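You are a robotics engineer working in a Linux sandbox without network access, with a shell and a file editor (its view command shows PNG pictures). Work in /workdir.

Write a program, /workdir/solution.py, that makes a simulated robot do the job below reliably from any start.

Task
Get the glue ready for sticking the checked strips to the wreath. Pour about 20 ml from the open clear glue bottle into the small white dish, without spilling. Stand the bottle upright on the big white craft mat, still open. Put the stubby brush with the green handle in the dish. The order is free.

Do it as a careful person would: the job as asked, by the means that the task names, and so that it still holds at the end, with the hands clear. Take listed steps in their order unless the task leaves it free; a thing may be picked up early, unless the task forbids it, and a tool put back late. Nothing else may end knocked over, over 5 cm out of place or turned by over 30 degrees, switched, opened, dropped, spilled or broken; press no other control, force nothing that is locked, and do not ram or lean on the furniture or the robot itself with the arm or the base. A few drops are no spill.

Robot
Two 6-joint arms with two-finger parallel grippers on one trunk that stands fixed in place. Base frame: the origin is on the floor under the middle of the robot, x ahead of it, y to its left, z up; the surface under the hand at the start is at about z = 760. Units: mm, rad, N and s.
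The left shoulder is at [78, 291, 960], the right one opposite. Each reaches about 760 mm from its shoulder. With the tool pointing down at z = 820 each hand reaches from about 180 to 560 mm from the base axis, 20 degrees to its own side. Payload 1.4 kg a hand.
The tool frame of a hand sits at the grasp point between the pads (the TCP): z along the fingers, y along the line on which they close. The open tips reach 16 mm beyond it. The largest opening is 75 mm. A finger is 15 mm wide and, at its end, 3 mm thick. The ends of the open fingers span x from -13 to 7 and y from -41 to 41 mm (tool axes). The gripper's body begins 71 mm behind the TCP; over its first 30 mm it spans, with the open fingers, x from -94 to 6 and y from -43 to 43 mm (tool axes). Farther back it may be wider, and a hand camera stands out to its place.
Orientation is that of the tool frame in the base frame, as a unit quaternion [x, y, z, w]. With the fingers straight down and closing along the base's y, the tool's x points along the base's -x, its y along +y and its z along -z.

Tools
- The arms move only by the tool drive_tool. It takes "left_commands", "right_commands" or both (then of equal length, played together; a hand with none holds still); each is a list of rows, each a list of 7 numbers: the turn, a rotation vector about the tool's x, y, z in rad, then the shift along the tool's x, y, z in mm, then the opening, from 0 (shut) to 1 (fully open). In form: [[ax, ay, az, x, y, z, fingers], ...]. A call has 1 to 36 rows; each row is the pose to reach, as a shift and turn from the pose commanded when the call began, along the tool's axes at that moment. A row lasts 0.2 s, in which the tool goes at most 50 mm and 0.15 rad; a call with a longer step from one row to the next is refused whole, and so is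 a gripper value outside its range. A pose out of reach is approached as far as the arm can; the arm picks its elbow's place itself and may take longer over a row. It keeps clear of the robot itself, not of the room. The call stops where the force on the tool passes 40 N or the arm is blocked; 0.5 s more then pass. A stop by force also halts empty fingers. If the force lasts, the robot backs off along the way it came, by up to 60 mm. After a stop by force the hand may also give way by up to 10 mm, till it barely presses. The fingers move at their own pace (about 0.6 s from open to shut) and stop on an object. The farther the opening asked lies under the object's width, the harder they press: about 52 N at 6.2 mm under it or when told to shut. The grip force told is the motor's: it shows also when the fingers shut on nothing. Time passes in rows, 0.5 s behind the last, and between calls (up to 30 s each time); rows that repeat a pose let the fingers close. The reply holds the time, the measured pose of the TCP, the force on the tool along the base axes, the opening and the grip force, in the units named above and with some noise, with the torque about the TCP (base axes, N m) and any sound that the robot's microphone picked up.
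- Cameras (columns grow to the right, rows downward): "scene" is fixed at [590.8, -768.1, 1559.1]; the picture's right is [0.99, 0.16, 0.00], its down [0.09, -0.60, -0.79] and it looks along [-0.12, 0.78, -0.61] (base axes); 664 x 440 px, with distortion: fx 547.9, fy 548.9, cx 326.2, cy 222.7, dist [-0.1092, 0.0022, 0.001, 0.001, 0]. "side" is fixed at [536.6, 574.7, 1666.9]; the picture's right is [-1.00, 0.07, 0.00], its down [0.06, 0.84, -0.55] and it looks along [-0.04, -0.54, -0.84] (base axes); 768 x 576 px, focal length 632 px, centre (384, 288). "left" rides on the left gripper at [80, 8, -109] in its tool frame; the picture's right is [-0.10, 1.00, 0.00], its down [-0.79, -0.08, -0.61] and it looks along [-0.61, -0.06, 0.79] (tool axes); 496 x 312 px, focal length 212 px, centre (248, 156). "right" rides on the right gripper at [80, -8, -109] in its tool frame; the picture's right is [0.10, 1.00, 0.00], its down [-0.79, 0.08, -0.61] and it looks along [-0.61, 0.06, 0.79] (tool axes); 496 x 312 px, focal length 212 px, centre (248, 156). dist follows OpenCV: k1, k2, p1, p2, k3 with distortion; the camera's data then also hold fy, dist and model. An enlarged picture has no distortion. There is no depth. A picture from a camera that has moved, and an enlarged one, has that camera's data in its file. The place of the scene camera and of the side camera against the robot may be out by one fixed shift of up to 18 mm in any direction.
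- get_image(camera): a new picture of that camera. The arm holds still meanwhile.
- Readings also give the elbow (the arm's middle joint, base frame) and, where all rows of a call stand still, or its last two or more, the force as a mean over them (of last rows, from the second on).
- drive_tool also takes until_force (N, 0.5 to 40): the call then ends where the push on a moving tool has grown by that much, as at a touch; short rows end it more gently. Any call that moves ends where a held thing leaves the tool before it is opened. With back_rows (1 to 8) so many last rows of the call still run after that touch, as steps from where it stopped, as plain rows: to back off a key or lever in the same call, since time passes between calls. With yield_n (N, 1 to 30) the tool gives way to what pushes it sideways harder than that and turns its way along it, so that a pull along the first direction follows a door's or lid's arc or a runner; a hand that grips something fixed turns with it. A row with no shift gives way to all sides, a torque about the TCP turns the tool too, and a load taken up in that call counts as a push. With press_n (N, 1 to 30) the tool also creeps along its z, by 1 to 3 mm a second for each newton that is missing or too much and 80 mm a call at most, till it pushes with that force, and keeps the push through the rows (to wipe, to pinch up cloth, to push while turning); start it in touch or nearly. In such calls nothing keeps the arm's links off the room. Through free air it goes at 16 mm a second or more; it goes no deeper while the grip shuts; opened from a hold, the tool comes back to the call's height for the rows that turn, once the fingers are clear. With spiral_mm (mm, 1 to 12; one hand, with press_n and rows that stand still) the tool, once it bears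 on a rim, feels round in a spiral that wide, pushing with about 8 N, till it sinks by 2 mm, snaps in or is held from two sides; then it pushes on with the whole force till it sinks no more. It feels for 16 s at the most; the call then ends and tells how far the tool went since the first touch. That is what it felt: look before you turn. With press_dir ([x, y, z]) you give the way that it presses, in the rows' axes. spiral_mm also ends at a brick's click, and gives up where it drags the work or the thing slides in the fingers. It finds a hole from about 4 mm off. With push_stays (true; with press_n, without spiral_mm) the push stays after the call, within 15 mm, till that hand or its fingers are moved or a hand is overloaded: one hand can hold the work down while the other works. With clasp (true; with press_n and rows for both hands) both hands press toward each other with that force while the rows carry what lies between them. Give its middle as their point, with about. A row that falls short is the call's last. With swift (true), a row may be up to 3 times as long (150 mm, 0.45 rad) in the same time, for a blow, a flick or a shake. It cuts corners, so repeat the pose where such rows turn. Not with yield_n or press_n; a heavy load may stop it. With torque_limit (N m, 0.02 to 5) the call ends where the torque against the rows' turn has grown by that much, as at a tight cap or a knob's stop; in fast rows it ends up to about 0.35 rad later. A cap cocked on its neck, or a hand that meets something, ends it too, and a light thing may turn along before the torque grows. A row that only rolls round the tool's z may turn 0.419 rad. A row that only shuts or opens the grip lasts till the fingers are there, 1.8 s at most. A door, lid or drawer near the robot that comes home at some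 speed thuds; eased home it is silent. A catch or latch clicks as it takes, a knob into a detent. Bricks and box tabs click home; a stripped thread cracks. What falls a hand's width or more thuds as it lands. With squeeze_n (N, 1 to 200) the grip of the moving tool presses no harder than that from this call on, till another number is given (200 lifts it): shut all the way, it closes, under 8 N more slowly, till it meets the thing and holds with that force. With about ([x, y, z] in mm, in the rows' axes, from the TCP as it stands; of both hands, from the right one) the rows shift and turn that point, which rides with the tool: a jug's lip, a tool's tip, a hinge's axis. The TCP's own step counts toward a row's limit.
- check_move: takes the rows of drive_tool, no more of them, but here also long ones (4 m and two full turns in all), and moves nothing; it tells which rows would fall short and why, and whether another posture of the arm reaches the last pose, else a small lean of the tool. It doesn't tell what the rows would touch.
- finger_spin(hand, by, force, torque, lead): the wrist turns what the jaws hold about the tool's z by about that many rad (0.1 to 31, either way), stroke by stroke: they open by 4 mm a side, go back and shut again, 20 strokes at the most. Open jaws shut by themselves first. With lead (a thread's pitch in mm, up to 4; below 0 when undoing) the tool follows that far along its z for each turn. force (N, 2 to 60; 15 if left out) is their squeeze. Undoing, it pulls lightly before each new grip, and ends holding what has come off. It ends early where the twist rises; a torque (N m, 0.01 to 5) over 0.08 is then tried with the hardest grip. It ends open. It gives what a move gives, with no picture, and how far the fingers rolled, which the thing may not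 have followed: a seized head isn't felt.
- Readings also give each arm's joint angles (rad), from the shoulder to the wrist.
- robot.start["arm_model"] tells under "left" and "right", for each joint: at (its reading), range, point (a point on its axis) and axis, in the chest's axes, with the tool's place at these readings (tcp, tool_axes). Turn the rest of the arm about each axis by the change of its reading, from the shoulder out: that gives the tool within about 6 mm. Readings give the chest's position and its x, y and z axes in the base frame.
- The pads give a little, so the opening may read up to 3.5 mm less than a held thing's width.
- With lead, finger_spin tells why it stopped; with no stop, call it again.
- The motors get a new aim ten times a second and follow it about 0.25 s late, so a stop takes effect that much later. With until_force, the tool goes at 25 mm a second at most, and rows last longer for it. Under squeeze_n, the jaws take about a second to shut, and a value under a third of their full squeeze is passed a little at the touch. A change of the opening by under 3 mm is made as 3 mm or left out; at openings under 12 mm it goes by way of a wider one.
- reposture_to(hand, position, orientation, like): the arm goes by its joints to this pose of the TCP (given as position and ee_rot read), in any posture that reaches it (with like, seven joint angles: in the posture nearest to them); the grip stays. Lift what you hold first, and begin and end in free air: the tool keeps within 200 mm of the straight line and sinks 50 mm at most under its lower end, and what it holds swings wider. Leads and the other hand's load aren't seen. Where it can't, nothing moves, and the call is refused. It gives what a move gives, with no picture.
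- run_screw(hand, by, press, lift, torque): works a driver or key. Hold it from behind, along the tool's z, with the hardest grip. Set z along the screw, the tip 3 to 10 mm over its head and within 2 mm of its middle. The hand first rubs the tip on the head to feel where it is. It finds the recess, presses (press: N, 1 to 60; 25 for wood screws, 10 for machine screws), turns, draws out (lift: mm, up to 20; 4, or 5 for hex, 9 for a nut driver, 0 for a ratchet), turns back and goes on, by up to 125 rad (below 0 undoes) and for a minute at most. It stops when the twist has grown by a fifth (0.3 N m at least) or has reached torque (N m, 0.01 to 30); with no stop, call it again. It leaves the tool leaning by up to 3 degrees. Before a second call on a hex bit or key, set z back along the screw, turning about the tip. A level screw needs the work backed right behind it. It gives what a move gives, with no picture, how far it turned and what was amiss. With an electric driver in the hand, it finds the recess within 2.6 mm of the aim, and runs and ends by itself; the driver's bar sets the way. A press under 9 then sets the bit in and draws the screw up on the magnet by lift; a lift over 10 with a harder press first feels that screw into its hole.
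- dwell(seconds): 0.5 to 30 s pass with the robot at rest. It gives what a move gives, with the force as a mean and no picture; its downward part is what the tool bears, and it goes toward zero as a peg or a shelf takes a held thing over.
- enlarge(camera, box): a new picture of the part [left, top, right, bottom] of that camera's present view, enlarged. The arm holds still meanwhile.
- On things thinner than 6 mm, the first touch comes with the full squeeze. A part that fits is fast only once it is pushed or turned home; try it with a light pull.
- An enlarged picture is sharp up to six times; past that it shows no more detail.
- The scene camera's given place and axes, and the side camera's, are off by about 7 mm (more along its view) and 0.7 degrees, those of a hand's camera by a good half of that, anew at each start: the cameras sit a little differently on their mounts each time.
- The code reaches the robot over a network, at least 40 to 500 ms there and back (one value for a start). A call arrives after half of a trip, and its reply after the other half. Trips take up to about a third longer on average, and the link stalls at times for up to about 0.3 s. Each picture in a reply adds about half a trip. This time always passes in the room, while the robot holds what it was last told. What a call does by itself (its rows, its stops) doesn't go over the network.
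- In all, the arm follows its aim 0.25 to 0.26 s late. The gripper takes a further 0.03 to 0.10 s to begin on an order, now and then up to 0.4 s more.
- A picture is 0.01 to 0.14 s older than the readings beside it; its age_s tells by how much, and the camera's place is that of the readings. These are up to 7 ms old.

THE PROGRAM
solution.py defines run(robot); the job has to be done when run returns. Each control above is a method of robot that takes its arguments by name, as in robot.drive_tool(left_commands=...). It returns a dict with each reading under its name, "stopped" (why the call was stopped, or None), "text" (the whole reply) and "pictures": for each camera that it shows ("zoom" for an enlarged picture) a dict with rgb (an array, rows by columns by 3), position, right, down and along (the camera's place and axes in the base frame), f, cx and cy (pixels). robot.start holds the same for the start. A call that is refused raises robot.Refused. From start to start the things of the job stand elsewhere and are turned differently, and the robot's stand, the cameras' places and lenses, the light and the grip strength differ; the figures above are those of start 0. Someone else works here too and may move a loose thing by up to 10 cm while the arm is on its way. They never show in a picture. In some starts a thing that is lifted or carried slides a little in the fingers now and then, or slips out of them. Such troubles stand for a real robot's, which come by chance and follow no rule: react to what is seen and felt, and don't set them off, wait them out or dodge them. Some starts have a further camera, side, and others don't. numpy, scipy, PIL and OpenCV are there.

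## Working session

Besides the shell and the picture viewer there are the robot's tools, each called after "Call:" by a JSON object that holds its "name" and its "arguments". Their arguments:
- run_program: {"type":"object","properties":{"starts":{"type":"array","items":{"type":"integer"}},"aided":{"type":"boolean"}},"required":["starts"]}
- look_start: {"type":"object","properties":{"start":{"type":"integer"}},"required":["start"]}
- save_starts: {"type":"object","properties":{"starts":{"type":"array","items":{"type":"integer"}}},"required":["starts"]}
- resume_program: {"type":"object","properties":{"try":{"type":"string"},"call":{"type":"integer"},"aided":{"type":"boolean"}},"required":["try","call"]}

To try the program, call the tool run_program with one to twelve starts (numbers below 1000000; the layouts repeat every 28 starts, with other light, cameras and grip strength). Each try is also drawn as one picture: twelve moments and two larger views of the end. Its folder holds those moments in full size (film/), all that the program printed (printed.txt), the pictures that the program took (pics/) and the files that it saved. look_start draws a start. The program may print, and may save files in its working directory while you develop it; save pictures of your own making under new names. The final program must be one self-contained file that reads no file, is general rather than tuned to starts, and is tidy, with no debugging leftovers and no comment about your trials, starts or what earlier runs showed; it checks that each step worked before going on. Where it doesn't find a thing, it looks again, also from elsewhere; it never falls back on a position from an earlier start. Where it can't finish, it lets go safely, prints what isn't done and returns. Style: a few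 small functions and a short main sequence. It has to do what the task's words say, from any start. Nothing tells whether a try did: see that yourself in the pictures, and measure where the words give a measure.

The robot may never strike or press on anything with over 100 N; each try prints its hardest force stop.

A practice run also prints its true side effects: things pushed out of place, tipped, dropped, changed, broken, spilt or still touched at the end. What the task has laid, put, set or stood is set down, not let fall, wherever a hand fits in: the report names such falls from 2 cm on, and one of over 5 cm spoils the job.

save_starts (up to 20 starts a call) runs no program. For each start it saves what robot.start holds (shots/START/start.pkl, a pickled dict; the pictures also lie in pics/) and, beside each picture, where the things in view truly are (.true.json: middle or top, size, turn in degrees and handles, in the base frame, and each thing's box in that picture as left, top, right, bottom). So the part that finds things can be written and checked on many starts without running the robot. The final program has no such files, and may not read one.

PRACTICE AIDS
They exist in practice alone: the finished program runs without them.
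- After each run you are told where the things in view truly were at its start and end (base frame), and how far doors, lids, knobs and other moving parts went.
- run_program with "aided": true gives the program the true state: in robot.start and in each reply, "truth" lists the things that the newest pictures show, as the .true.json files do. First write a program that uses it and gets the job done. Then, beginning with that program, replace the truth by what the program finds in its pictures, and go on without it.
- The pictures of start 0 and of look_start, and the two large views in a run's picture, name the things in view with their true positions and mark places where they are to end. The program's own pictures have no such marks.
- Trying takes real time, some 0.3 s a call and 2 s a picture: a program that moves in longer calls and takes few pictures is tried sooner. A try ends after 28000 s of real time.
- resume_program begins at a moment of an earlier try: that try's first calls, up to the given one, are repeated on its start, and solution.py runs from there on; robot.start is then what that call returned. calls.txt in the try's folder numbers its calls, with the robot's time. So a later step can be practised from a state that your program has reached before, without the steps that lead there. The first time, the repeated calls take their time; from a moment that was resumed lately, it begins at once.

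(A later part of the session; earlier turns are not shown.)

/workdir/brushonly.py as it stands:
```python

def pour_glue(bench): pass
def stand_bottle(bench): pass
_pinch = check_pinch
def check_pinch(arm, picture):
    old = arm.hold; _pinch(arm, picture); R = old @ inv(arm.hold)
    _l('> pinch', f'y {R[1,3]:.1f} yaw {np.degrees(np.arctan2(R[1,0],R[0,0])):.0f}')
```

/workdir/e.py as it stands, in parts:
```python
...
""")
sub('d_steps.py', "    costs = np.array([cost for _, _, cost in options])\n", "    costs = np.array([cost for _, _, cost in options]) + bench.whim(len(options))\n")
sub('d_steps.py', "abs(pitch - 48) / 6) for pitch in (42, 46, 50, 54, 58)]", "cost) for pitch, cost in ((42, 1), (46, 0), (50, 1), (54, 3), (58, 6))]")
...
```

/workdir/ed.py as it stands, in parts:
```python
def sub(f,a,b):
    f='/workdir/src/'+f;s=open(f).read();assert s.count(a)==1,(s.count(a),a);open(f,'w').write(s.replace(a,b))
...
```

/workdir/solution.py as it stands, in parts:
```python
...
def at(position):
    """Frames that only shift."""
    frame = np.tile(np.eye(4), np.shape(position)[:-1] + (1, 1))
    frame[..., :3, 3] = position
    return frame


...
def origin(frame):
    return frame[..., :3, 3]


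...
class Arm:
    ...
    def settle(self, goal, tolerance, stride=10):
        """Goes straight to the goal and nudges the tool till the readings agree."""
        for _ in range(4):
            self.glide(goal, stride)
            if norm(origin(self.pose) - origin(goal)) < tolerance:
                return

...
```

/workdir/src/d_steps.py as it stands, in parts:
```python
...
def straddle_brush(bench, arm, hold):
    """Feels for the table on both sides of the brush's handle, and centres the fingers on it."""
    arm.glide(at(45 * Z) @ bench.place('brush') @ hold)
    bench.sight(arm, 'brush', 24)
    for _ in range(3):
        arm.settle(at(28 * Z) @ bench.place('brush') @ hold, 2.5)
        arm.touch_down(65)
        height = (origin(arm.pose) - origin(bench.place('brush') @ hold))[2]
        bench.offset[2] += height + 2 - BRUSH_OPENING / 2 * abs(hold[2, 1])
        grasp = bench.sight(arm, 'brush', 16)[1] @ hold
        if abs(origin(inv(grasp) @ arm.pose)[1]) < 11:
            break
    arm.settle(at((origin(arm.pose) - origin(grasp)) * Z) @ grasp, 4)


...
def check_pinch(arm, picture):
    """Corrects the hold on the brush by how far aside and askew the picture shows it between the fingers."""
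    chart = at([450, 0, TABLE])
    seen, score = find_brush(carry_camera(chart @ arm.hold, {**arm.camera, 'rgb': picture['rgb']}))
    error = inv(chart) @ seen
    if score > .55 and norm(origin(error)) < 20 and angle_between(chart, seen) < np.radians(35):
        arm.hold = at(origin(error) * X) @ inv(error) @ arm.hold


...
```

Call:
{"name": "run_program", "arguments": {"starts": [409,75,131,106,34,69,87,105,80,401,130,405], "aided": true}}

```text
start 409: the program ran to its end; ended at 86 s after 43 calls; force stops 0; side effects: none; picture: runs/039_start409/film.png
truly, at the start (base frame, mm): tacky glue bottle middle [391.0, -60.0, 818.0], turned 8.0 degrees; glue dish middle [297.0, 69.0, 775.0], turned -70.0 degrees; craft mat middle [733.0, 102.0, 761.0], turned -90.0 degrees; stubby brush middle [282.0, -141.0, 767.0], turned 177.0 degrees; glue bottle cap middle [300.0, -230.0, 779.0], turned -90.0 degrees; spring clamp middle [443.0, 255.0, 765.0], turned -75.0 degrees; fifth clamp jaw middle [455.0, 262.0, 765.0], turned to -0.0 degrees (shut 0.0, open 34.0); spring clamp middle [463.0, 320.0, 765.0], turned -24.0 degrees; glue stick middle [523.0, -298.0, 774.0], slid to 0.0 (shut 0.0, open 60.0); fourth clamp jaw middle [465.0, 333.0, 765.0], turned to -0.0 degrees (shut 0.0, open 34.0); spring clamp middle [456.0, 373.0, 765.0], turned 22.0 degrees; third clamp jaw middle [448.0, 384.0, 765.0], turned to -0.0 degrees (shut 0.0, open 34.0); spring clamp middle [462.0, 429.0, 765.0], turned -12.0 degrees; glue gun middle [636.0, -332.0, 774.0], turned 6.0 degrees; second clamp jaw middle [462.0, 443.0, 765.0], turned to -0.0 degrees (shut 0.0, open 34.0); glue gun trigger middle [616.0, -327.0, 774.0], turned to -0.0 degrees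 (shut 0.0, open 17.0)
truly, at the end (base frame, mm): tacky glue bottle middle [391.0, -60.0, 818.0], turned 8.0 degrees; glue dish middle [297.0, 69.0, 775.0], turned -70.0 degrees; craft mat middle [733.0, 102.0, 761.0], turned -90.0 degrees; stubby brush middle [306.0, 67.0, 785.0], turned 164.0 degrees; glue bottle cap middle [300.0, -230.0, 779.0], turned -90.0 degrees
truly, parts that move: fifth clamp jaw turns from 0 (shut) to 34 (open) degrees: -0 at the start, -0 to -0 on the way, -0 at the end; glue stick slides from 0 (shut) to 60 (open) mm: 0 at the start, 0 to 0 on the way, 0 at the end; fourth clamp jaw turns from 0 (shut) to 34 (open) degrees: -0 at the start, -0 to -0 on the way, -0 at the end; third clamp jaw turns from 0 (shut) to 34 (open) degrees: -0 at the start, -0 to -0 on the way, -0 at the end; second clamp jaw turns from 0 (shut) to 34 (open) degrees: -0 at the start, -0 to -0 on the way, -0 at the end; glue gun trigger turns from 0 (shut) to 17 (open) degrees: -0 at the start, -0 to -0 on the way, -0 at the end; first clamp jaw turns from 0 (shut) to 34 (open) degrees: -0 at the start, -0 to -0 on the way, -0 at the end
The dish holds about 0.0 ml of glue.

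start 75: the program ran to its end; ended at 93 s after 43 calls; force stops 0; side effects: none; picture: runs/039_start75/film.png
truly, at the start (base frame, mm): tacky glue bottle middle [642.0, -15.0, 818.0], turned -165.0 degrees; glue dish middle [513.0, 41.0, 775.0], turned -161.0 degrees; craft mat middle [764.0, 273.0, 761.0], turned -45.0 degrees; stubby brush middle [500.0, -181.0, 767.0], turned 142.0 degrees; third clamp jaw middle [363.0, 270.0, 765.0], turned to -0.0 degrees (shut 0.0, open 34.0); spring clamp middle [376.0, 268.0, 765.0], turned 67.0 degrees; spring clamp middle [419.0, 235.0, 765.0], turned 21.0 degrees; spring clamp middle [342.0, 312.0, 765.0], turned 33.0 degrees; fourth clamp jaw middle [411.0, 247.0, 765.0], turned to -0.0 degrees (shut 0.0, open 34.0); second clamp jaw middle [331.0, 321.0, 765.0], turned to -0.0 degrees (shut 0.0, open 34.0); spring clamp middle [452.0, 176.0, 765.0], turned -30.0 degrees; spring clamp middle [305.0, 345.0, 765.0], turned 55.0 degrees; fifth clamp jaw middle [455.0, 189.0, 765.0], turned to -0.0 degrees (shut 0.0, open 34.0); first clamp jaw middle [292.0, 350.0, 765.0], turned to -0.0 degrees (shut 0.0, open 34.0); wire wreath ring middle [247.0, 502.0, 767.0], turned -33.0 degrees
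truly, at the end (base frame, mm): tacky glue bottle middle [642.0, -15.0, 818.0], turned -165.0 degrees; glue dish middle [513.0, 41.0, 775.0], turned -161.0 degrees; craft mat middle [764.0, 273.0, 761.0], turned -45.0 degrees; stubby brush middle [519.0, 48.0, 785.0], turned -134.0 degrees; wire wreath ring middle [247.0, 502.0, 767.0], turned -33.0 degrees; fabric strip middle [196.0, 744.0, 762.0], its own corners [[41.0, 566.0, 762.0], [394.0, 872.0, 760.0], [371.0, 907.0, 760.0], [12.0, 595.0, 765.0]], 100% lying open; first clamp jaw middle [292.0, 350.0, 765.0], turned to -0.0 degrees (shut 0.0, open 34.0); spring clamp middle [305.0, 345.0, 765.0], turned 55.0 degrees; stringy fabric strip middle [274.0, 715.0, 762.0], its own corners [[107.0, 550.0, 760.0], [482.0, 831.0, 763.0], [460.0, 866.0, 761.0], [77.0, 579.0, 765.0]], 100% lying open; fabric strip middle [174.0, 822.0, 762.0], its own corners [[24.0, 638.0, 762.0], [360.0, 967.0, 760.0], [333.0, 999.0, 760.0], [-5.0, 668.0, 760.0]], 100% lying open; second clamp jaw middle [331.0, 321.0, 765.0], turned to -0.0 degrees (shut 0.0, open 34.0); spring clamp middle [342.0, 312.0, 765.0], turned 33.0 degrees
truly, parts that move: third clamp jaw turns from 0 (shut) to 34 (open) degrees: -0 at the start, -0 to -0 on the way, -0 at the end; fourth clamp jaw turns from 0 (shut) to 34 (open) degrees: -0 at the start, -0 to -0 on the way, -0 at the end; second clamp jaw turns from 0 (shut) to 34 (open) degrees: -0 at the start, -0 to -0 on the way, -0 at the end; fifth clamp jaw turns from 0 (shut) to 34 (open) degrees: -0 at the start, -0 to -0 on the way, -0 at the end; first clamp jaw turns from 0 (shut) to 34 (open) degrees: -0 at the start, -0 to -0 on the way, -0 at the end; glue stick slides from 0 (shut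) to 60 (open) mm: 0 at the start, 0 to 0 on the way, 0 at the end
The dish holds about 0.0 ml of glue.

start 131: the program ran to its end; ended at 87 s after 45 calls; force stops 0; side effects: none; picture: runs/039_start131/film.png
truly, at the start (base frame, mm): tacky glue bottle middle [642.0, -16.0, 818.0], turned -165.0 degrees; glue dish middle [513.0, 41.0, 775.0], turned -161.0 degrees; craft mat middle [764.0, 273.0, 761.0], turned -45.0 degrees; stubby brush middle [500.0, -181.0, 767.0], turned 142.0 degrees; spring clamp middle [452.0, 175.0, 765.0], turned -30.0 degrees; spring clamp middle [420.0, 235.0, 765.0], turned 21.0 degrees; spring clamp middle [377.0, 268.0, 765.0], turned 67.0 degrees; third clamp jaw middle [363.0, 270.0, 765.0], turned to -0.0 degrees (shut 0.0, open 34.0); fourth clamp jaw middle [411.0, 246.0, 765.0], turned to -0.0 degrees (shut 0.0, open 34.0); fifth clamp jaw middle [455.0, 189.0, 765.0], turned to -0.0 degrees (shut 0.0, open 34.0); spring clamp middle [342.0, 312.0, 765.0], turned 33.0 degrees; second clamp jaw middle [331.0, 321.0, 765.0], turned to -0.0 degrees (shut 0.0, open 34.0); spring clamp middle [305.0, 345.0, 765.0], turned 55.0 degrees; first clamp jaw middle [292.0, 350.0, 765.0], turned to -0.0 degrees (shut 0.0, open 34.0); wire wreath ring middle [247.0, 502.0, 767.0], turned -33.0 degrees
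truly, at the end (base frame, mm): tacky glue bottle middle [642.0, -16.0, 818.0], turned -165.0 degrees; glue dish middle [513.0, 41.0, 775.0], turned -161.0 degrees; craft mat middle [764.0, 273.0, 761.0], turned -45.0 degrees; stubby brush middle [522.0, 45.0, 785.0], turned -154.0 degrees; wire wreath ring middle [247.0, 502.0, 767.0], turned -33.0 degrees; fabric strip middle [196.0, 744.0, 762.0], its own corners [[41.0, 566.0, 762.0], [394.0, 872.0, 760.0], [371.0, 907.0, 760.0], [13.0, 595.0, 765.0]], 100% lying open; first clamp jaw middle [292.0, 350.0, 765.0], turned to -0.0 degrees (shut 0.0, open 34.0); spring clamp middle [305.0, 345.0, 765.0], turned 55.0 degrees; stringy fabric strip middle [274.0, 715.0, 762.0], its own corners [[107.0, 550.0, 760.0], [483.0, 831.0, 763.0], [460.0, 865.0, 761.0], [77.0, 579.0, 765.0]], 100% lying open; fabric strip middle [174.0, 822.0, 762.0], its own corners [[24.0, 638.0, 762.0], [361.0, 967.0, 760.0], [333.0, 999.0, 760.0], [-5.0, 668.0, 760.0]], 100% lying open; second clamp jaw middle [331.0, 321.0, 765.0], turned to -0.0 degrees (shut 0.0, open 34.0); spring clamp middle [342.0, 312.0, 765.0], turned 33.0 degrees
truly, parts that move: third clamp jaw turns from 0 (shut) to 34 (open) degrees: -0 at the start, -0 to -0 on the way, -0 at the end; fourth clamp jaw turns from 0 (shut) to 34 (open) degrees: -0 at the start, -0 to -0 on the way, -0 at the end; fifth clamp jaw turns from 0 (shut) to 34 (open) degrees: -0 at the start, -0 to -0 on the way, -0 at the end; second clamp jaw turns from 0 (shut) to 34 (open) degrees: -0 at the start, -0 to -0 on the way, -0 at the end; first clamp jaw turns from 0 (shut) to 34 (open) degrees: -0 at the start, -0 to -0 on the way, -0 at the end; glue stick slides from 0 (shut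) to 60 (open) mm: 0 at the start, 0 to 0 on the way, 0 at the end
The dish holds about 0.0 ml of glue.

start 106: the program ran to its end; ended at 118 s after 53 calls; force stops 0; side effects: none; picture: runs/039_start106/film.png
truly, at the start (base frame, mm): tacky glue bottle middle [640.0, -29.0, 818.0], turned 63.0 degrees; glue dish middle [487.0, -63.0, 775.0], turned 6.0 degrees; craft mat middle [764.0, 273.0, 761.0], turned -45.0 degrees; stubby brush middle [582.0, -189.0, 767.0], turned 87.0 degrees; spring clamp middle [452.0, 176.0, 765.0], turned -30.0 degrees; third clamp jaw middle [363.0, 270.0, 765.0], turned to -0.0 degrees (shut 0.0, open 34.0); spring clamp middle [376.0, 268.0, 765.0], turned 67.0 degrees; spring clamp middle [419.0, 235.0, 765.0], turned 21.0 degrees; fourth clamp jaw middle [411.0, 247.0, 765.0], turned to -0.0 degrees (shut 0.0, open 34.0); fifth clamp jaw middle [455.0, 189.0, 765.0], turned to -0.0 degrees (shut 0.0, open 34.0); spring clamp middle [342.0, 312.0, 765.0], turned 33.0 degrees; second clamp jaw middle [331.0, 321.0, 765.0], turned to -0.0 degrees (shut 0.0, open 34.0); spring clamp middle [305.0, 345.0, 765.0], turned 55.0 degrees; first clamp jaw middle [292.0, 350.0, 765.0], turned to -0.0 degrees (shut 0.0, open 34.0)
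truly, at the end (base frame, mm): tacky glue bottle middle [640.0, -29.0, 818.0], turned 63.0 degrees; glue dish middle [487.0, -63.0, 775.0], turned 6.0 degrees; craft mat middle [764.0, 273.0, 761.0], turned -45.0 degrees; stubby brush middle [484.0, -53.0, 785.0], turned -65.0 degrees; wire wreath ring middle [247.0, 502.0, 767.0], turned -33.0 degrees; fabric strip middle [196.0, 744.0, 762.0], its own corners [[41.0, 566.0, 762.0], [394.0, 872.0, 760.0], [371.0, 907.0, 760.0], [12.0, 595.0, 765.0]], 100% lying open; first clamp jaw middle [292.0, 350.0, 765.0], turned to -0.0 degrees (shut 0.0, open 34.0); stringy fabric strip middle [274.0, 715.0, 762.0], its own corners [[107.0, 550.0, 760.0], [482.0, 831.0, 763.0], [460.0, 866.0, 761.0], [77.0, 579.0, 765.0]], 100% lying open; spring clamp middle [305.0, 345.0, 765.0], turned 55.0 degrees; fabric strip middle [174.0, 822.0, 762.0], its own corners [[24.0, 638.0, 762.0], [360.0, 967.0, 760.0], [333.0, 999.0, 760.0], [-5.0, 668.0, 760.0]], 100% lying open; second clamp jaw middle [331.0, 321.0, 765.0], turned to -0.0 degrees (shut 0.0, open 34.0); spring clamp middle [342.0, 312.0, 765.0], turned 33.0 degrees
truly, parts that move: third clamp jaw turns from 0 (shut) to 34 (open) degrees: -0 at the start, -0 to -0 on the way, -0 at the end; fourth clamp jaw turns from 0 (shut) to 34 (open) degrees: -0 at the start, -0 to -0 on the way, -0 at the end; fifth clamp jaw turns from 0 (shut) to 34 (open) degrees: -0 at the start, -0 to -0 on the way, -0 at the end; second clamp jaw turns from 0 (shut) to 34 (open) degrees: -0 at the start, -0 to -0 on the way, -0 at the end; first clamp jaw turns from 0 (shut) to 34 (open) degrees: -0 at the start, -0 to -0 on the way, -0 at the end; glue stick slides from 0 (shut) to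 60 (open) mm: 0 at the start, 0 to 0 on the way, 0 at the end; glue gun switch slides from 0 (shut) to 6 (open) mm: -0 at the start, -0 to -0 on the way, -0 at the end; glue gun trigger turns from 0 (shut) to 17 (open) degrees: -0 at the start, -0 to -0 on the way, -0 at the end
put_brush: the brush is not where it was seen
The dish holds about 0.0 ml of glue.

start 34: the program ran to its end; ended at 158 s after 66 calls; force stops 0; side effects: none; picture: runs/039_start34/film.png
truly, at the start (base frame, mm): tacky glue bottle middle [361.0, -59.0, 818.0], turned 153.0 degrees; glue dish middle [392.0, 84.0, 775.0], turned 66.0 degrees; craft mat middle [783.0, 52.0, 761.0], turned -90.0 degrees; stubby brush middle [290.0, -141.0, 767.0], turned 150.0 degrees; glue bottle cap middle [350.0, -280.0, 779.0], turned -90.0 degrees; spring clamp middle [493.0, 205.0, 765.0], turned -75.0 degrees; fifth clamp jaw middle [505.0, 212.0, 765.0], turned to -0.0 degrees (shut 0.0, open 34.0); spring clamp middle [513.0, 270.0, 765.0], turned -24.0 degrees; fourth clamp jaw middle [515.0, 283.0, 765.0], turned to -0.0 degrees (shut 0.0, open 34.0); spring clamp middle [506.0, 323.0, 765.0], turned 22.0 degrees; third clamp jaw middle [498.0, 334.0, 765.0], turned to -0.0 degrees (shut 0.0, open 34.0); spring clamp middle [512.0, 379.0, 765.0], turned -12.0 degrees; glue stick middle [573.0, -348.0, 774.0], slid to 0.0 (shut 0.0, open 60.0); second clamp jaw middle [512.0, 393.0, 765.0], turned to -0.0 degrees (shut 0.0, open 34.0); spring clamp middle [510.0, 428.0, 765.0], turned 10.0 degrees; first clamp jaw middle [504.0, 441.0, 765.0], turned to -0.0 degrees (shut 0.0, open 34.0)
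truly, at the end (base frame, mm): tacky glue bottle middle [361.0, -59.0, 818.0], turned 153.0 degrees; glue dish middle [392.0, 84.0, 775.0], turned 66.0 degrees; craft mat middle [783.0, 52.0, 761.0], turned -90.0 degrees; stubby brush middle [400.0, 82.0, 785.0], turned 166.0 degrees
truly, parts that move: fifth clamp jaw turns from 0 (shut) to 34 (open) degrees: -0 at the start, -0 to -0 on the way, -0 at the end; fourth clamp jaw turns from 0 (shut) to 34 (open) degrees: -0 at the start, -0 to -0 on the way, -0 at the end; third clamp jaw turns from 0 (shut) to 34 (open) degrees: -0 at the start, -0 to -0 on the way, -0 at the end; glue stick slides from 0 (shut) to 60 (open) mm: 0 at the start, 0 to 0 on the way, 0 at the end; second clamp jaw turns from 0 (shut) to 34 (open) degrees: -0 at the start, -0 to -0 on the way, -0 at the end; first clamp jaw turns from 0 (shut) to 34 (open) degrees: -0 at the start, -0 to -0 on the way, -0 at the end; glue gun switch slides from 0 (shut) to 6 (open) mm: -0 at the start, -0 to -0 on the way, -0 at the end; glue gun trigger turns from 0 (shut) to 17 (open) degrees: -0 at the start, -0 to -0 on the way, -0 at the end
The dish holds about 0.0 ml of glue.

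start 69: the program ran to its end; ended at 93 s after 42 calls; force stops 0; side effects: none; picture: runs/039_start69/film.png
truly, at the start (base frame, mm): tacky glue bottle middle [400.0, -291.0, 818.0], turned 120.0 degrees; glue dish middle [314.0, 115.0, 775.0], turned -88.0 degrees; craft mat middle [733.0, 52.0, 761.0], turned -90.0 degrees; stubby brush middle [211.0, -40.0, 767.0], turned 161.0 degrees; glue bottle cap middle [300.0, -280.0, 779.0], turned -90.0 degrees; spring clamp middle [443.0, 205.0, 765.0], turned -75.0 degrees; fifth clamp jaw middle [455.0, 212.0, 765.0], turned to -0.0 degrees (shut 0.0, open 34.0); glue stick middle [523.0, -348.0, 774.0], slid to 0.0 (shut 0.0, open 60.0); spring clamp middle [463.0, 270.0, 765.0], turned -24.0 degrees; fourth clamp jaw middle [465.0, 283.0, 765.0], turned to -0.0 degrees (shut 0.0, open 34.0); sponge middle [460.0, -725.0, 776.0]; spring clamp middle [456.0, 323.0, 765.0], turned 22.0 degrees; third clamp jaw middle [448.0, 334.0, 765.0], turned to -0.0 degrees (shut 0.0, open 34.0); glue gun middle [636.0, -382.0, 774.0], turned 6.0 degrees; glue gun trigger middle [616.0, -377.0, 774.0], turned to -0.0 degrees (shut 0.0, open 17.0); spring clamp middle [462.0, 379.0, 765.0], turned -12.0 degrees
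truly, at the end (base frame, mm): tacky glue bottle middle [400.0, -291.0, 818.0], turned 120.0 degrees; glue dish middle [314.0, 115.0, 775.0], turned -88.0 degrees; craft mat middle [733.0, 52.0, 761.0], turned -90.0 degrees; stubby brush middle [307.0, 120.0, 785.0], turned -36.0 degrees; glue bottle cap middle [300.0, -280.0, 779.0], turned -90.0 degrees
truly, parts that move: fifth clamp jaw turns from 0 (shut) to 34 (open) degrees: -0 at the start, -0 to -0 on the way, -0 at the end; glue stick slides from 0 (shut) to 60 (open) mm: 0 at the start, 0 to 0 on the way, 0 at the end; fourth clamp jaw turns from 0 (shut) to 34 (open) degrees: -0 at the start, -0 to -0 on the way, -0 at the end; third clamp jaw turns from 0 (shut) to 34 (open) degrees: -0 at the start, -0 to -0 on the way, -0 at the end; glue gun trigger turns from 0 (shut) to 17 (open) degrees: -0 at the start, -0 to -0 on the way, -0 at the end; second clamp jaw turns from 0 (shut) to 34 (open) degrees: -0 at the start, -0 to -0 on the way, -0 at the end; first clamp jaw turns from 0 (shut) to 34 (open) degrees: -0 at the start, -0 to -0 on the way, -0 at the end
The dish holds about 0.0 ml of glue.

start 87: the program ran to its end; ended at 222 s after 94 calls; force stops 0; side effects: stencil brush tipped; picture: runs/039_start87/film.png
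truly, at the start (base frame, mm): tacky glue bottle middle [730.0, -48.0, 818.0], turned -95.0 degrees; glue dish middle [438.0, -5.0, 775.0], turned -127.0 degrees; craft mat middle [764.0, 273.0, 761.0], turned -45.0 degrees; stubby brush middle [579.0, -220.0, 767.0], turned 18.0 degrees; third clamp jaw middle [363.0, 270.0, 765.0], turned to -0.0 degrees (shut 0.0, open 34.0); spring clamp middle [376.0, 268.0, 765.0], turned 67.0 degrees; spring clamp middle [419.0, 235.0, 765.0], turned 21.0 degrees; fourth clamp jaw middle [411.0, 247.0, 765.0], turned to -0.0 degrees (shut 0.0, open 34.0); spring clamp middle [452.0, 176.0, 765.0], turned -30.0 degrees; spring clamp middle [342.0, 312.0, 765.0], turned 33.0 degrees; fifth clamp jaw middle [455.0, 189.0, 765.0], turned to -0.0 degrees (shut 0.0, open 34.0); second clamp jaw middle [331.0, 321.0, 765.0], turned to -0.0 degrees (shut 0.0, open 34.0); spring clamp middle [305.0, 345.0, 765.0], turned 55.0 degrees; first clamp jaw middle [292.0, 350.0, 765.0], turned to -0.0 degrees (shut 0.0, open 34.0); wire wreath ring middle [247.0, 502.0, 767.0], turned -33.0 degrees
truly, at the end (base frame, mm): tacky glue bottle middle [730.0, -48.0, 818.0], turned -95.0 degrees; glue dish middle [438.0, -5.0, 775.0], turned -127.0 degrees; craft mat middle [764.0, 273.0, 761.0], turned -45.0 degrees; stubby brush middle [443.0, 2.0, 785.0], turned -127.0 degrees; wire wreath ring middle [247.0, 502.0, 767.0], turned -33.0 degrees; fabric strip middle [196.0, 744.0, 762.0], its own corners [[41.0, 566.0, 762.0], [394.0, 872.0, 760.0], [371.0, 907.0, 760.0], [12.0, 595.0, 765.0]], 100% lying open; first clamp jaw middle [292.0, 350.0, 765.0], turned to -0.0 degrees (shut 0.0, open 34.0); stringy fabric strip middle [274.0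, 715.0, 762.0], its own corners [[107.0, 550.0, 760.0], [482.0, 831.0, 763.0], [460.0, 866.0, 761.0], [77.0, 579.0, 765.0]], 100% lying open; fabric strip middle [174.0, 822.0, 762.0], its own corners [[24.0, 638.0, 762.0], [360.0, 967.0, 760.0], [333.0, 999.0, 760.0], [-5.0, 668.0, 760.0]], 100% lying open; spring clamp middle [305.0, 345.0, 765.0], turned 55.0 degrees; second clamp jaw middle [331.0, 321.0, 765.0], turned to -0.0 degrees (shut 0.0, open 34.0)
truly, parts that move: third clamp jaw turns from 0 (shut) to 34 (open) degrees: -0 at the start, -0 to -0 on the way, -0 at the end; fourth clamp jaw turns from 0 (shut) to 34 (open) degrees: -0 at the start, -0 to -0 on the way, -0 at the end; fifth clamp jaw turns from 0 (shut) to 34 (open) degrees: -0 at the start, -0 to -0 on the way, -0 at the end; second clamp jaw turns from 0 (shut) to 34 (open) degrees: -0 at the start, -0 to -0 on the way, -0 at the end; first clamp jaw turns from 0 (shut) to 34 (open) degrees: -0 at the start, -0 to -0 on the way, -0 at the end; glue stick slides from 0 (shut) to 60 (open) mm: 0 at the start, 0 to 0 on the way, 0 at the end; glue gun switch slides from 0 (shut) to 6 (open) mm: -0 at the start, -0 to -0 on the way, -0 at the end; glue gun trigger turns from 0 (shut) to 17 (open) degrees: -0 at the start, -0 to -0 on the way, -0 at the end
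put_brush: the brush is not in the dish
The dish holds about 0.0 ml of glue.

start 105: the program ran to its end; ended at 151 s after 58 calls; force stops 0; side effects: none; picture: runs/039_start105/film.png
truly, at the start (base frame, mm): tacky glue bottle middle [146.0, -469.0, 818.0], turned 3.0 degrees; glue dish middle [378.0, -195.0, 775.0], turned 105.0 degrees; craft mat middle [591.0, -517.0, 761.0], turned -135.0 degrees; stubby brush middle [206.0, -252.0, 767.0], turned -81.0 degrees; glue bottle cap middle [50.0, -445.0, 779.0], turned -135.0 degrees; spring clamp middle [494.0, -204.0, 765.0], turned -120.0 degrees; fifth clamp jaw middle [507.0, -208.0, 765.0], turned to -0.0 degrees (shut 0.0, open 34.0); spring clamp middle [554.0, -172.0, 765.0], turned -69.0 degrees; fourth clamp jaw middle [565.0, -164.0, 765.0], turned to -0.0 degrees (shut 0.0, open 34.0); spring clamp middle [587.0, -129.0, 765.0], turned -23.0 degrees; third clamp jaw middle [588.0, -115.0, 765.0], turned to -0.0 degrees (shut 0.0, open 34.0); spring clamp middle [630.0, -94.0, 765.0], turned -57.0 degrees; glue stick middle [159.0, -652.0, 774.0], slid to 0.0 (shut 0.0, open 60.0); second clamp jaw middle [639.0, -84.0, 765.0], turned to -0.0 degrees (shut 0.0, open 34.0)
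truly, at the end (base frame, mm): tacky glue bottle middle [146.0, -469.0, 818.0], turned 3.0 degrees; glue dish middle [380.0, -198.0, 775.0], turned 103.0 degrees; craft mat middle [591.0, -517.0, 761.0], turned -135.0 degrees; stubby brush middle [385.0, -188.0, 786.0], turned -96.0 degrees; glue bottle cap middle [50.0, -445.0, 779.0], turned -135.0 degrees; glue stick middle [159.0, -652.0, 774.0], slid to 0.0 (shut 0.0, open 60.0); glue gun middle [215.0, -756.0, 774.0], turned -39.0 degrees; glue gun trigger middle [205.0, -737.0, 774.0], turned to -0.0 degrees (shut 0.0, open 17.0); clear ruler middle [337.0, -686.0, 763.0], turned -130.0 degrees
truly, parts that move: fifth clamp jaw turns from 0 (shut) to 34 (open) degrees: -0 at the start, -0 to -0 on the way, -0 at the end; fourth clamp jaw turns from 0 (shut) to 34 (open) degrees: -0 at the start, -0 to -0 on the way, -0 at the end; third clamp jaw turns from 0 (shut) to 34 (open) degrees: -0 at the start, -0 to -0 on the way, -0 at the end; glue stick slides from 0 (shut) to 60 (open) mm: 0 at the start, 0 to 0 on the way, 0 at the end; second clamp jaw turns from 0 (shut) to 34 (open) degrees: -0 at the start, -0 to -0 on the way, -0 at the end; glue gun trigger turns from 0 (shut) to 17 (open) degrees: -0 at the start, -0 to -0 on the way, -0 at the end; first clamp jaw turns from 0 (shut) to 34 (open) degrees: -0 at the start, -0 to -0 on the way, -0 at the end
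The dish holds about 0.0 ml of glue.

start 80: the program ran to its end; ended at 87 s after 42 calls; force stops 0; side effects: none; picture: runs/039_start80/film.png
truly, at the start (base frame, mm): tacky glue bottle middle [387.0, 185.0, 818.0], turned 147.0 degrees; glue dish middle [223.0, 222.0, 775.0], turned 20.0 degrees; craft mat middle [446.0, 520.0, 761.0], turned -45.0 degrees; stubby brush middle [228.0, 15.0, 767.0], turned -15.0 degrees; spring clamp middle [133.0, 423.0, 765.0], turned -30.0 degrees; fifth clamp jaw middle [137.0, 436.0, 765.0], turned to -0.0 degrees (shut 0.0, open 34.0); glue bottle cap middle [375.0, -21.0, 779.0], turned -45.0 degrees; spring clamp middle [101.0, 483.0, 765.0], turned 21.0 degrees; fourth clamp jaw middle [93.0, 494.0, 765.0], turned to -0.0 degrees (shut 0.0, open 34.0); near fabric edge middle [363.0, 564.0, 771.0], its own corners [[344.0, 560.0, 764.0], [445.0, 390.0, 763.0], [478.0, 414.0, 765.0], [372.0, 575.0, 772.0]], 67% lying open; spring clamp middle [58.0, 516.0, 765.0], turned 67.0 degrees; thread tangle middle [500.0, 494.0, 764.0]; third clamp jaw middle [45.0, 518.0, 765.0], turned to -0.0 degrees (shut 0.0, open 34.0); check fabric middle [411.0, 581.0, 774.0], its own corners [[373.0, 575.0, 772.0], [478.0, 415.0, 767.0], [521.0, 414.0, 771.0], [427.0, 590.0, 779.0]], 48% lying open; loose thread middle [522.0, 506.0, 763.0]; far fabric edge middle [454.0, 584.0, 773.0], its own corners [[427.0, 590.0, 780.0], [522.0, 415.0, 772.0], [547.0, 432.0, 766.0], [462.0, 593.0, 763.0]], 47% lying open
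truly, at the end (base frame, mm): tacky glue bottle middle [387.0, 185.0, 818.0], turned 147.0 degrees; glue dish middle [223.0, 222.0, 775.0], turned 20.0 degrees; craft mat middle [446.0, 520.0, 761.0], turned -45.0 degrees; stubby brush middle [223.0, 232.0, 785.0], turned -80.0 degrees; spring clamp middle [23.0, 559.0, 765.0], turned 33.0 degrees; second clamp jaw middle [13.0, 569.0, 765.0], turned to -0.0 degrees (shut 0.0, open 34.0); spring clamp middle [-13.0, 593.0, 765.0], turned 55.0 degrees; first clamp jaw middle [-26.0, 597.0, 765.0], turned to -0.0 degrees (shut 0.0, open 34.0); third clamp jaw middle [45.0, 518.0, 765.0], turned to -0.0 degrees (shut 0.0, open 34.0); spring clamp middle [58.0, 516.0, 765.0], turned 67.0 degrees; fourth clamp jaw middle [93.0, 494.0, 765.0], turned to -0.0 degrees (shut 0.0, open 34.0); spring clamp middle [101.0, 483.0, 765.0], turned 21.0 degrees; fifth clamp jaw middle [137.0, 436.0, 765.0], turned to -0.0 degrees (shut 0.0, open 34.0); spring clamp middle [133.0, 423.0, 765.0], turned -30.0 degrees; wire wreath ring middle [-71.0, 750.0, 767.0], turned -33.0 degrees; near fabric edge middle [363.0, 564.0, 771.0], its own corners [[344.0, 560.0, 764.0], [445.0, 390.0, 763.0], [478.0, 414.0, 765.0], [372.0, 575.0, 772.0]], 67% lying open
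truly, parts that move: fifth clamp jaw turns from 0 (shut) to 34 (open) degrees: -0 at the start, -0 to -0 on the way, -0 at the end; fourth clamp jaw turns from 0 (shut) to 34 (open) degrees: -0 at the start, -0 to -0 on the way, -0 at the end; third clamp jaw turns from 0 (shut) to 34 (open) degrees: -0 at the start, -0 to -0 on the way, -0 at the end; second clamp jaw turns from 0 (shut) to 34 (open) degrees: -0 at the start, -0 to -0 on the way, -0 at the end; first clamp jaw turns from 0 (shut) to 34 (open) degrees: -0 at the start, -0 to -0 on the way, -0 at the end; glue stick slides from 0 (shut) to 60 (open) mm: 0 at the start, 0 to 0 on the way, 0 at the end
The dish holds about 0.0 ml of glue.

start 401: the program ran to its end; ended at 96 s after 40 calls; force stops 0; side effects: none; picture: runs/039_start401/film.png
truly, at the start (base frame, mm): tacky glue bottle middle [429.0, 190.0, 818.0], turned 32.0 degrees; glue dish middle [211.0, 163.0, 775.0], turned 33.0 degrees; craft mat middle [446.0, 520.0, 761.0], turned -45.0 degrees; stubby brush middle [338.0, 49.0, 767.0], turned -70.0 degrees; spring clamp middle [133.0, 423.0, 765.0], turned -30.0 degrees; glue bottle cap middle [375.0, -21.0, 779.0], turned -45.0 degrees; near fabric edge middle [363.0, 564.0, 771.0], its own corners [[344.0, 560.0, 764.0], [445.0, 390.0, 763.0], [478.0, 414.0, 765.0], [372.0, 575.0, 772.0]], 67% lying open; check fabric middle [411.0, 581.0, 774.0], its own corners [[373.0, 575.0, 772.0], [478.0, 415.0, 767.0], [521.0, 414.0, 771.0], [427.0, 590.0, 779.0]], 48% lying open; thread tangle middle [500.0, 494.0, 764.0]; far fabric edge middle [454.0, 584.0, 773.0], its own corners [[427.0, 590.0, 780.0], [522.0, 415.0, 772.0], [547.0, 432.0, 766.0],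 [462.0, 593.0, 763.0]], 47% lying open; spring clamp middle [23.0, 559.0, 765.0], turned 33.0 degrees; clear ruler middle [615.0, 266.0, 763.0], turned -40.0 degrees; second clamp jaw middle [13.0, 569.0, 765.0], turned to -0.0 degrees (shut 0.0, open 34.0); sponge middle [803.0, -223.0, 776.0]; glue stick middle [581.0, 88.0, 774.0], slid to 0.0 (shut 0.0, open 60.0); spring clamp middle [-13.0, 593.0, 765.0], turned 55.0 degrees
truly, at the end (base frame, mm): tacky glue bottle middle [429.0, 190.0, 818.0], turned 32.0 degrees; glue dish middle [211.0, 163.0, 775.0], turned 33.0 degrees; craft mat middle [446.0, 520.0, 761.0], turned -45.0 degrees; stubby brush middle [210.0, 172.0, 785.0], turned -81.0 degrees; spring clamp middle [23.0, 559.0, 765.0], turned 33.0 degrees; second clamp jaw middle [13.0, 569.0, 765.0], turned to -0.0 degrees (shut 0.0, open 34.0); spring clamp middle [-13.0, 593.0, 765.0], turned 55.0 degrees; first clamp jaw middle [-26.0, 597.0, 765.0], turned to -0.0 degrees (shut 0.0, open 34.0); spring clamp middle [133.0, 423.0, 765.0], turned -30.0 degrees; wire wreath ring middle [-71.0, 750.0, 767.0], turned -33.0 degrees; near fabric edge middle [363.0, 564.0, 771.0], its own corners [[344.0, 560.0, 764.0], [445.0, 390.0, 763.0], [478.0, 414.0, 765.0], [372.0, 575.0, 772.0]], 67% lying open
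truly, parts that move: second clamp jaw turns from 0 (shut) to 34 (open) degrees: -0 at the start, -0 to -0 on the way, -0 at the end; glue stick slides from 0 (shut) to 60 (open) mm: 0 at the start, 0 to 0 on the way, 0 at the end; first clamp jaw turns from 0 (shut) to 34 (open) degrees: -0 at the start, -0 to -0 on the way, -0 at the end; glue gun switch slides from 0 (shut) to 6 (open) mm: -0 at the start, -0 to -0 on the way, -0 at the end; glue gun trigger turns from 0 (shut) to 17 (open) degrees: -0 at the start, -0 to -0 on the way, -0 at the end
The dish holds about 0.0 ml of glue.

start 130: the program ran to its end; ended at 117 s after 50 calls; force stops 0; side effects: none; picture: runs/039_start130/film.png
truly, at the start (base frame, mm): tacky glue bottle middle [149.0, -473.0, 818.0], turned 161.0 degrees; glue dish middle [348.0, -180.0, 775.0], turned 140.0 degrees; craft mat middle [591.0, -517.0, 761.0], turned -135.0 degrees; stubby brush middle [221.0, -410.0, 767.0], turned -160.0 degrees; spring clamp middle [494.0, -204.0, 765.0], turned -120.0 degrees; fifth clamp jaw middle [507.0, -208.0, 765.0], turned to -0.0 degrees (shut 0.0, open 34.0); glue bottle cap middle [49.0, -445.0, 779.0], turned -135.0 degrees; spring clamp middle [553.0, -172.0, 765.0], turned -69.0 degrees; fourth clamp jaw middle [565.0, -164.0, 765.0], turned to -0.0 degrees (shut 0.0, open 34.0); spring clamp middle [587.0, -129.0, 765.0], turned -23.0 degrees; third clamp jaw middle [588.0, -116.0, 765.0], turned to -0.0 degrees (shut 0.0, open 34.0); spring clamp middle [630.0, -94.0, 765.0], turned -57.0 degrees; second clamp jaw middle [639.0, -84.0, 765.0], turned to -0.0 degrees (shut 0.0, open 34.0); glue stick middle [159.0, -652.0, 774.0], slid to 0.0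 (shut 0.0, open 60.0)
truly, at the end (base frame, mm): tacky glue bottle middle [149.0, -473.0, 818.0], turned 161.0 degrees; glue dish middle [348.0, -180.0, 775.0], turned 140.0 degrees; craft mat middle [591.0, -517.0, 761.0], turned -135.0 degrees; stubby brush middle [350.0, -171.0, 785.0], turned -102.0 degrees; glue bottle cap middle [49.0, -445.0, 779.0], turned -135.0 degrees; glue stick middle [159.0, -652.0, 774.0], slid to 0.0 (shut 0.0, open 60.0); glue gun switch middle [140.0, -743.0, 789.0], slid to -0.0 (shut 0.0, open 6.0); glue gun middle [215.0, -756.0, 774.0], turned -39.0 degrees; glue gun trigger middle [204.0, -737.0, 774.0], turned to -0.0 degrees (shut 0.0, open 17.0); sponge middle [-152.0, -873.0, 776.0]; clear ruler middle [337.0, -686.0, 763.0], turned -130.0 degrees
truly, parts that move: fifth clamp jaw turns from 0 (shut) to 34 (open) degrees: -0 at the start, -0 to -0 on the way, -0 at the end; fourth clamp jaw turns from 0 (shut) to 34 (open) degrees: -0 at the start, -0 to -0 on the way, -0 at the end; third clamp jaw turns from 0 (shut) to 34 (open) degrees: -0 at the start, -0 to -0 on the way, -0 at the end; second clamp jaw turns from 0 (shut) to 34 (open) degrees: -0 at the start, -0 to -0 on the way, -0 at the end; glue stick slides from 0 (shut) to 60 (open) mm: 0 at the start, 0 to 0 on the way, 0 at the end; glue gun switch slides from 0 (shut) to 6 (open) mm: -0 at the start, -0 to -0 on the way, -0 at the end; glue gun trigger turns from 0 (shut) to 17 (open) degrees: -0 at the start, -0 to -0 on the way, -0 at the end; first clamp jaw turns from 0 (shut) to 34 (open) degrees: -0 at the start, -0 to -0 on the way, -0 at the end
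put_brush: the brush is not where it was seen
The dish holds about 0.0 ml of glue.

start 405: the program ran to its end; ended at 124 s after 54 calls; force stops 0; side effects: none; picture: runs/039_start405/film.png
truly, at the start (base frame, mm): tacky glue bottle middle [400.0, -291.0, 818.0], turned 120.0 degrees; glue dish middle [314.0, 115.0, 775.0], turned -88.0 degrees; craft mat middle [733.0, 52.0, 761.0], turned -90.0 degrees; stubby brush middle [211.0, -40.0, 767.0], turned 161.0 degrees; glue bottle cap middle [300.0, -280.0, 779.0], turned -90.0 degrees; spring clamp middle [443.0, 205.0, 765.0], turned -75.0 degrees; fifth clamp jaw middle [455.0, 212.0, 765.0], turned to -0.0 degrees (shut 0.0, open 34.0); spring clamp middle [463.0, 270.0, 765.0], turned -24.0 degrees; fourth clamp jaw middle [465.0, 283.0, 765.0], turned to -0.0 degrees (shut 0.0, open 34.0); spring clamp middle [456.0, 323.0, 765.0], turned 22.0 degrees; third clamp jaw middle [448.0, 334.0, 765.0], turned to -0.0 degrees (shut 0.0, open 34.0); glue stick middle [523.0, -348.0, 774.0], slid to 0.0 (shut 0.0, open 60.0); spring clamp middle [462.0, 379.0, 765.0], turned -12.0 degrees
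truly, at the end (base frame, mm): tacky glue bottle middle [400.0, -291.0, 818.0], turned 120.0 degrees; glue dish middle [314.0, 115.0, 775.0], turned -88.0 degrees; craft mat middle [733.0, 52.0, 761.0], turned -90.0 degrees; stubby brush middle [321.0, 110.0, 785.0], turned 144.0 degrees; glue bottle cap middle [300.0, -280.0, 779.0], turned -90.0 degrees
truly, parts that move: fifth clamp jaw turns from 0 (shut) to 34 (open) degrees: -0 at the start, -0 to -0 on the way, -0 at the end; fourth clamp jaw turns from 0 (shut) to 34 (open) degrees: -0 at the start, -0 to -0 on the way, -0 at the end; third clamp jaw turns from 0 (shut) to 34 (open) degrees: -0 at the start, -0 to -0 on the way, -0 at the end; glue stick slides from 0 (shut) to 60 (open) mm: 0 at the start, 0 to 0 on the way, 0 at the end; glue gun trigger turns from 0 (shut) to 17 (open) degrees: -0 at the start, -0 to -0 on the way, -0 at the end; second clamp jaw turns from 0 (shut) to 34 (open) degrees: -0 at the start, -0 to -0 on the way, -0 at the end; first clamp jaw turns from 0 (shut) to 34 (open) degrees: -0 at the start, -0 to -0 on the way, -0 at the end
The dish holds about 0.0 ml of glue.
```

```bash
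cd /workdir; grep -v "^zoom\|enlarge\|locate\|carry" runs/039_start87/log.txt | cut -c1-190 | sed -n '1,100p'; grep -h "pinch" runs/039_*/log.txt | tr '\n' ';'
```

```text
3 t5 l 20r [-12 514 977] F [0 5 2] w 75.1 err [0 3 0] 0.4d
4 t10 r 20r [-13 -513 978] F [-1 -3 1] w 75.1 err [-1 -2 0] 0.3d
5 get_image scene
> find_brush 0.92 [570.4 -224.6 760.] yaw20
6 t18 r 13r [353 -562 975] F [-6 6 -4] w 64.0 err [-2 3 2] 0.7d
7 t22 r 12r [563 -231 919] F [2 0 0] w 64.0 err [2 -3 1] 0.6d
8 get_image right cap[693 -268 779]/-45/0
> find_brush 0.95 [571.5 -216.2 766.] yaw21
> offset [1.1 8.4 6.] view 1.00
> hover brush right 72 [0 0 70 0] ease [38. 63.6 21.]
9 t24 r 7r [566 -221 832] F [0 -1 1] w 64.0 err [4 -1 4] 1.0d
10 get_image right
> find_brush 0.91 [569.9 -216.5 766.] yaw22
> offset [-0.6 8.1 6.] view 1.00
11 t26 r 3r [560 -220 809] F [1 0 1] w 64.0 err [-1 0 -2] 0.7d
12 t30 r 18r [561 -220 779] F [-2 0 6] w 64.0 press=3 err [1 0 -30] 0.8d
13 t35 r 18r [561 -220 779] F [-1 -1 6] w 64.0 press=3 err [0 0 0] 0.8d
14 get_image right
> find_brush 0.85 [574.8 -213.1 764.] yaw24
> offset [4.3 11.6 4.] view 1.00
15 t36 r 1r [561 -219 778] F [-11 -1 7] w 64.0 err [-5 -2 0] 1.4d
16 t37 r 1r [561 -219 778] F [-9 -2 6] w 64.0 err [-5 -2 0] 1.7d
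17 t38 r 1r [562 -219 778] F [-13 -2 8] w 64.0 err [-4 -2 -1] 2.3d
18 t39 r 1r [562 -218 778] F [-11 -2 7] w 64.0 err [-4 -1 -1] 3.4d
19 t43 r 18r [564 -218 778] F [-9 -3 7] w 50.0 press=3 err [2 0 0] 2.9d
20 t48 r 12r [581 -213 779] F [3 0 6] w 28.9 press=3 squee=5 err [17 6 1] 1.5d
21 t50 r 8r [573 -214 808] F [-1 -1 -3] w 28.9 err [-8 -1 -31] 1.5d
22 t52 r 5r [586 -211 855] F [-8 -2 -1] w 28.9 err [4 2 16] 0.9d
23 get_image right brush[582 -214 842]/22/1
> find_brush 0.87 [434.6 5.1 760.] yaw5
> pinch y 6.3 yaw 5
24 t58 r 21r [432 17 870] F [-5 -7 0] w 28.9 err [-1 2 -1] 0.5d
25 get_image right brush[438 11 858]/-57/2
> offset [-14.2 14.6 7.2] view 1.00
> hover dish right 41 ease [16.6 23.1 8.]
26 t61 r 10r [426 -26 906] F [-10 -5 -3] w 28.9 err [-1 1 -4] 0.7d
27 get_image right brush[426 -26 894]/-60/31
> offset [-9.4 13.5 13.3] view 0.92
> find_brush 0.81 [434.5 1.1 760.] yaw-1
> pinch y 0.7 yaw -1
28 t64 r 4r [418 28 900] F [-8 -6 -2] w 28.9 err [3 -3 4] 0.7d
29 t65 r 3r [416 32 872] F [2 0 1] w 28.9 err [1 1 0] 0.7d
30 t67 r 6r [418 32 845] F [-1 -1 2] w 28.9 err [2 1 4] 1.0d
31 t68 r 4r [415 31 832] F [1 1 2] w 28.9 err [-1 0 -1] 0.8d
32 t70 r 1r [415 31 832] F [0 0 1] w 49.7 err [0 0 0] 0.7d
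33 t72 r 8r [411 29 861] F [0 -1 -2] w 49.7 err [-4 -2 -16] 1.2d
34 t73 r 5r [417 32 933] F [-10 -6 -3] w 49.7 err [6 3 13] 1.8d
35 t79 r 21r [398 -30 927] F [1 1 2] w 49.7 err [-3 0 3] 1.0d
36 get_image right brush[413 70 767]/-131/180
> offset [-17.8 13.5 13.6] view 1.00
> brush_is_in_dish False
put_brush: the brush is not in the dish
37 t83 r 14r [343 -482 963] F [4 -2 1] w 49.7 err [1 -1 -7] 0.4d
38 t87 r 14r [-15 -513 979] F [0 -4 3] w 49.7 err [-3 -2 2] 0.4d
39 get_image scene
40 t94 r 14r [340 -475 963] F [-2 1 0] w 74.8 err [-4 3 -1] 0.6d
41 t97 r 14r [395 -34 918] F [-7 -6 -2] w 74.8 err [2 -4 1] 0.7d
42 get_image right
> offset [-16.8 12.9 11.5] view 1.00
> brush_is_in_dish False
43 t99 r 2r [396 -32 939] F [-7 -5 -3] w 74.8 err [2 1 -1] 0.4d
44 t103 r 14r [343 -479 973] F [2 0 2] w 74.8 err [3 1 -2] 0.5d
45 t106 r 14r [-14 -510 978] F [0 -5 3] w 74.8 err [-3 0 1] 0.5d
46 get_image scene
> find_brush 0.95 [432.1 83.1 760.] yaw-128
47 t115 l 17r [295 492 962] F [-6 -3 -3] w 0.0 err [-1 -5 0] 0.5d
48 t119 l 16r [408 134 922] F [-5 2 0] w 0.0 err [0 3 1] 0.3d
49 get_image left
> find_brush 0.93 [426. 90.9 766.] yaw-131
> offset [-6.1 7.8 6.] view 1.00
> hover brush left 216 [4. 45. 10. 0.] ease [58.8 56.7 28.7 31.8]
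50 t123 l 7r [423 96 842] F [2 -2 0] w 0.0 err [1 0 2] 0.2d
51 get_image left
> find_brush 0.92 [426.1 88.1 766.] yaw-131
> offset [-6. 5.1 6.] view 1.00
52 t125 l 3r [423 83 820] F [-5 2 1] w 0.0 err [-1 0 0] 0.4d
53 t129 l 18r [428 80 791] F [-1 1 5] w 0.0 press=3 err [4 -3 -29] 0.8d
54 t133 l 18r [428 80 791] F [-1 0 6] w 0.0 press=3 err [0 0 0] 0.7d
55 t137 l 16r [439 142 790] F [3 -4 7] w 0.0 press=3 err [17 -17 -1] 5.6d
56 t139 l 5r [416 160 825] F [-2 0 -2] w 0.0 err [-23 18 -25] 1.0d
> draw_brush_clear 
57 t142 l 10r [418 160 939] F [-1 0 -3] w 0.0 err [2 0 -1] 1.1d
58 t146 l 17r [273 513 978] F [1 2 1] w 0.0 err [2 1 5] 0.4d
59 t150 l 17r [-12 512 980] F [0 2 0] w 0.0 err [0 2 2] 0.4d
60 get_image scene brush[413 138 767]/-129/180
> find_brush 0.95 [433.2 150.2 760.] yaw-129
61 t159 l 21r [270 517 963] F [-4 -3 -1] w 64.3 err [-4 -2 -1] 0.4d
62 t163 l 20r [434 164 921] F [-4 2 -1] w 64.3 err [2 2 2] 0.4d
63 get_image left
> find_brush 0.87 [429.2 159.3 766.] yaw-129
> offset [-4. 9. 6.] view 1.00
> hover brush left 74 [0 0 85 0] ease [32.6 32.6 17.4]
64 t166 l 7r [436 162 832] F [2 -1 2] w 64.3 err [2 -3 3] 0.6d
65 get_image left
> find_brush 0.89 [429.2 157.2 766.] yaw-129
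> offset [-4. 7. 6.] view 1.00
66 t168 l 3r [434 163 812] F [0 0 2] w 64.3 err [1 0 0] 0.5d
67 t172 l 18r [435 163 778] F [0 0 5] w 64.3 press=3 err [0 0 -34] 0.5d
68 t176 l 18r [435 163 778] F [1 0 7] w 64.3 press=3 err [0 0 0] 0.5d
69 get_image left
> pinch y -0.8 yaw -6;> pinch y -0.6 yaw -0;> pinch y 4.1 yaw -14;> pinch y -1.1 yaw 6;> pinch y -4.0 yaw 10;> pinch y -0.3 yaw -4;> pinch y 0.3 yaw -12;> pinch y 1.1 yaw 5;> pinch y -0.7 yaw 10;> pinch y -0.0 yaw 3;> pinch y 1.1 yaw 0;> pinch y 2.5 yaw -1;> pinch y -3.0 yaw 6;> pinch y -2.2 yaw 1;> pinch y 1.8 yaw 21;> pinch y -1.8 yaw 3;> pinch y 1.3 yaw -6;> pinch y -0.0 yaw 3;> pinch y 1.9 yaw -20;> pinch y -1.0 yaw 3;> pinch y -0.5 yaw 0;> pinch y -0.4 yaw 0;> pinch y 6.3 yaw 5;> pinch y 0.7 yaw -1;> pinch y -0.2 yaw 5;> pinch y -0.9 yaw -0;
```

```bash
cd /workdir; python3 - <<'E'
from ed import *
sub('d_steps.py','''by how far aside and askew the picture shows it between the fingers."""''','''by how far aside, askew and back the picture shows it between the fingers."""''')
sub('d_steps.py','''norm(origin(error)) < 20 and''','''norm(origin(error)) < 24 and''')
sub('d_steps.py','''arm.hold = at(origin(error) * X) @ inv(error) @ arm.hold''','''arm.hold = at(max(origin(error)[0], 0) * X) @ inv(error) @ arm.hold''')
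sub('d_steps.py','''    arm.settle(at((origin(arm.pose) - origin(grasp)) * Z) @ grasp, 4)''','''    arm.settle(at((origin(arm.pose) - origin(grasp)) * Z) @ grasp, 6)''')
E
./mk.sh; sed -i "s/f'y {R/f'x {R[0,3]:.1f} y {R/" brushonly.py; cat brushonly.py >> solution.py; python3 -c "import solution"
```

```text
(no output)
```

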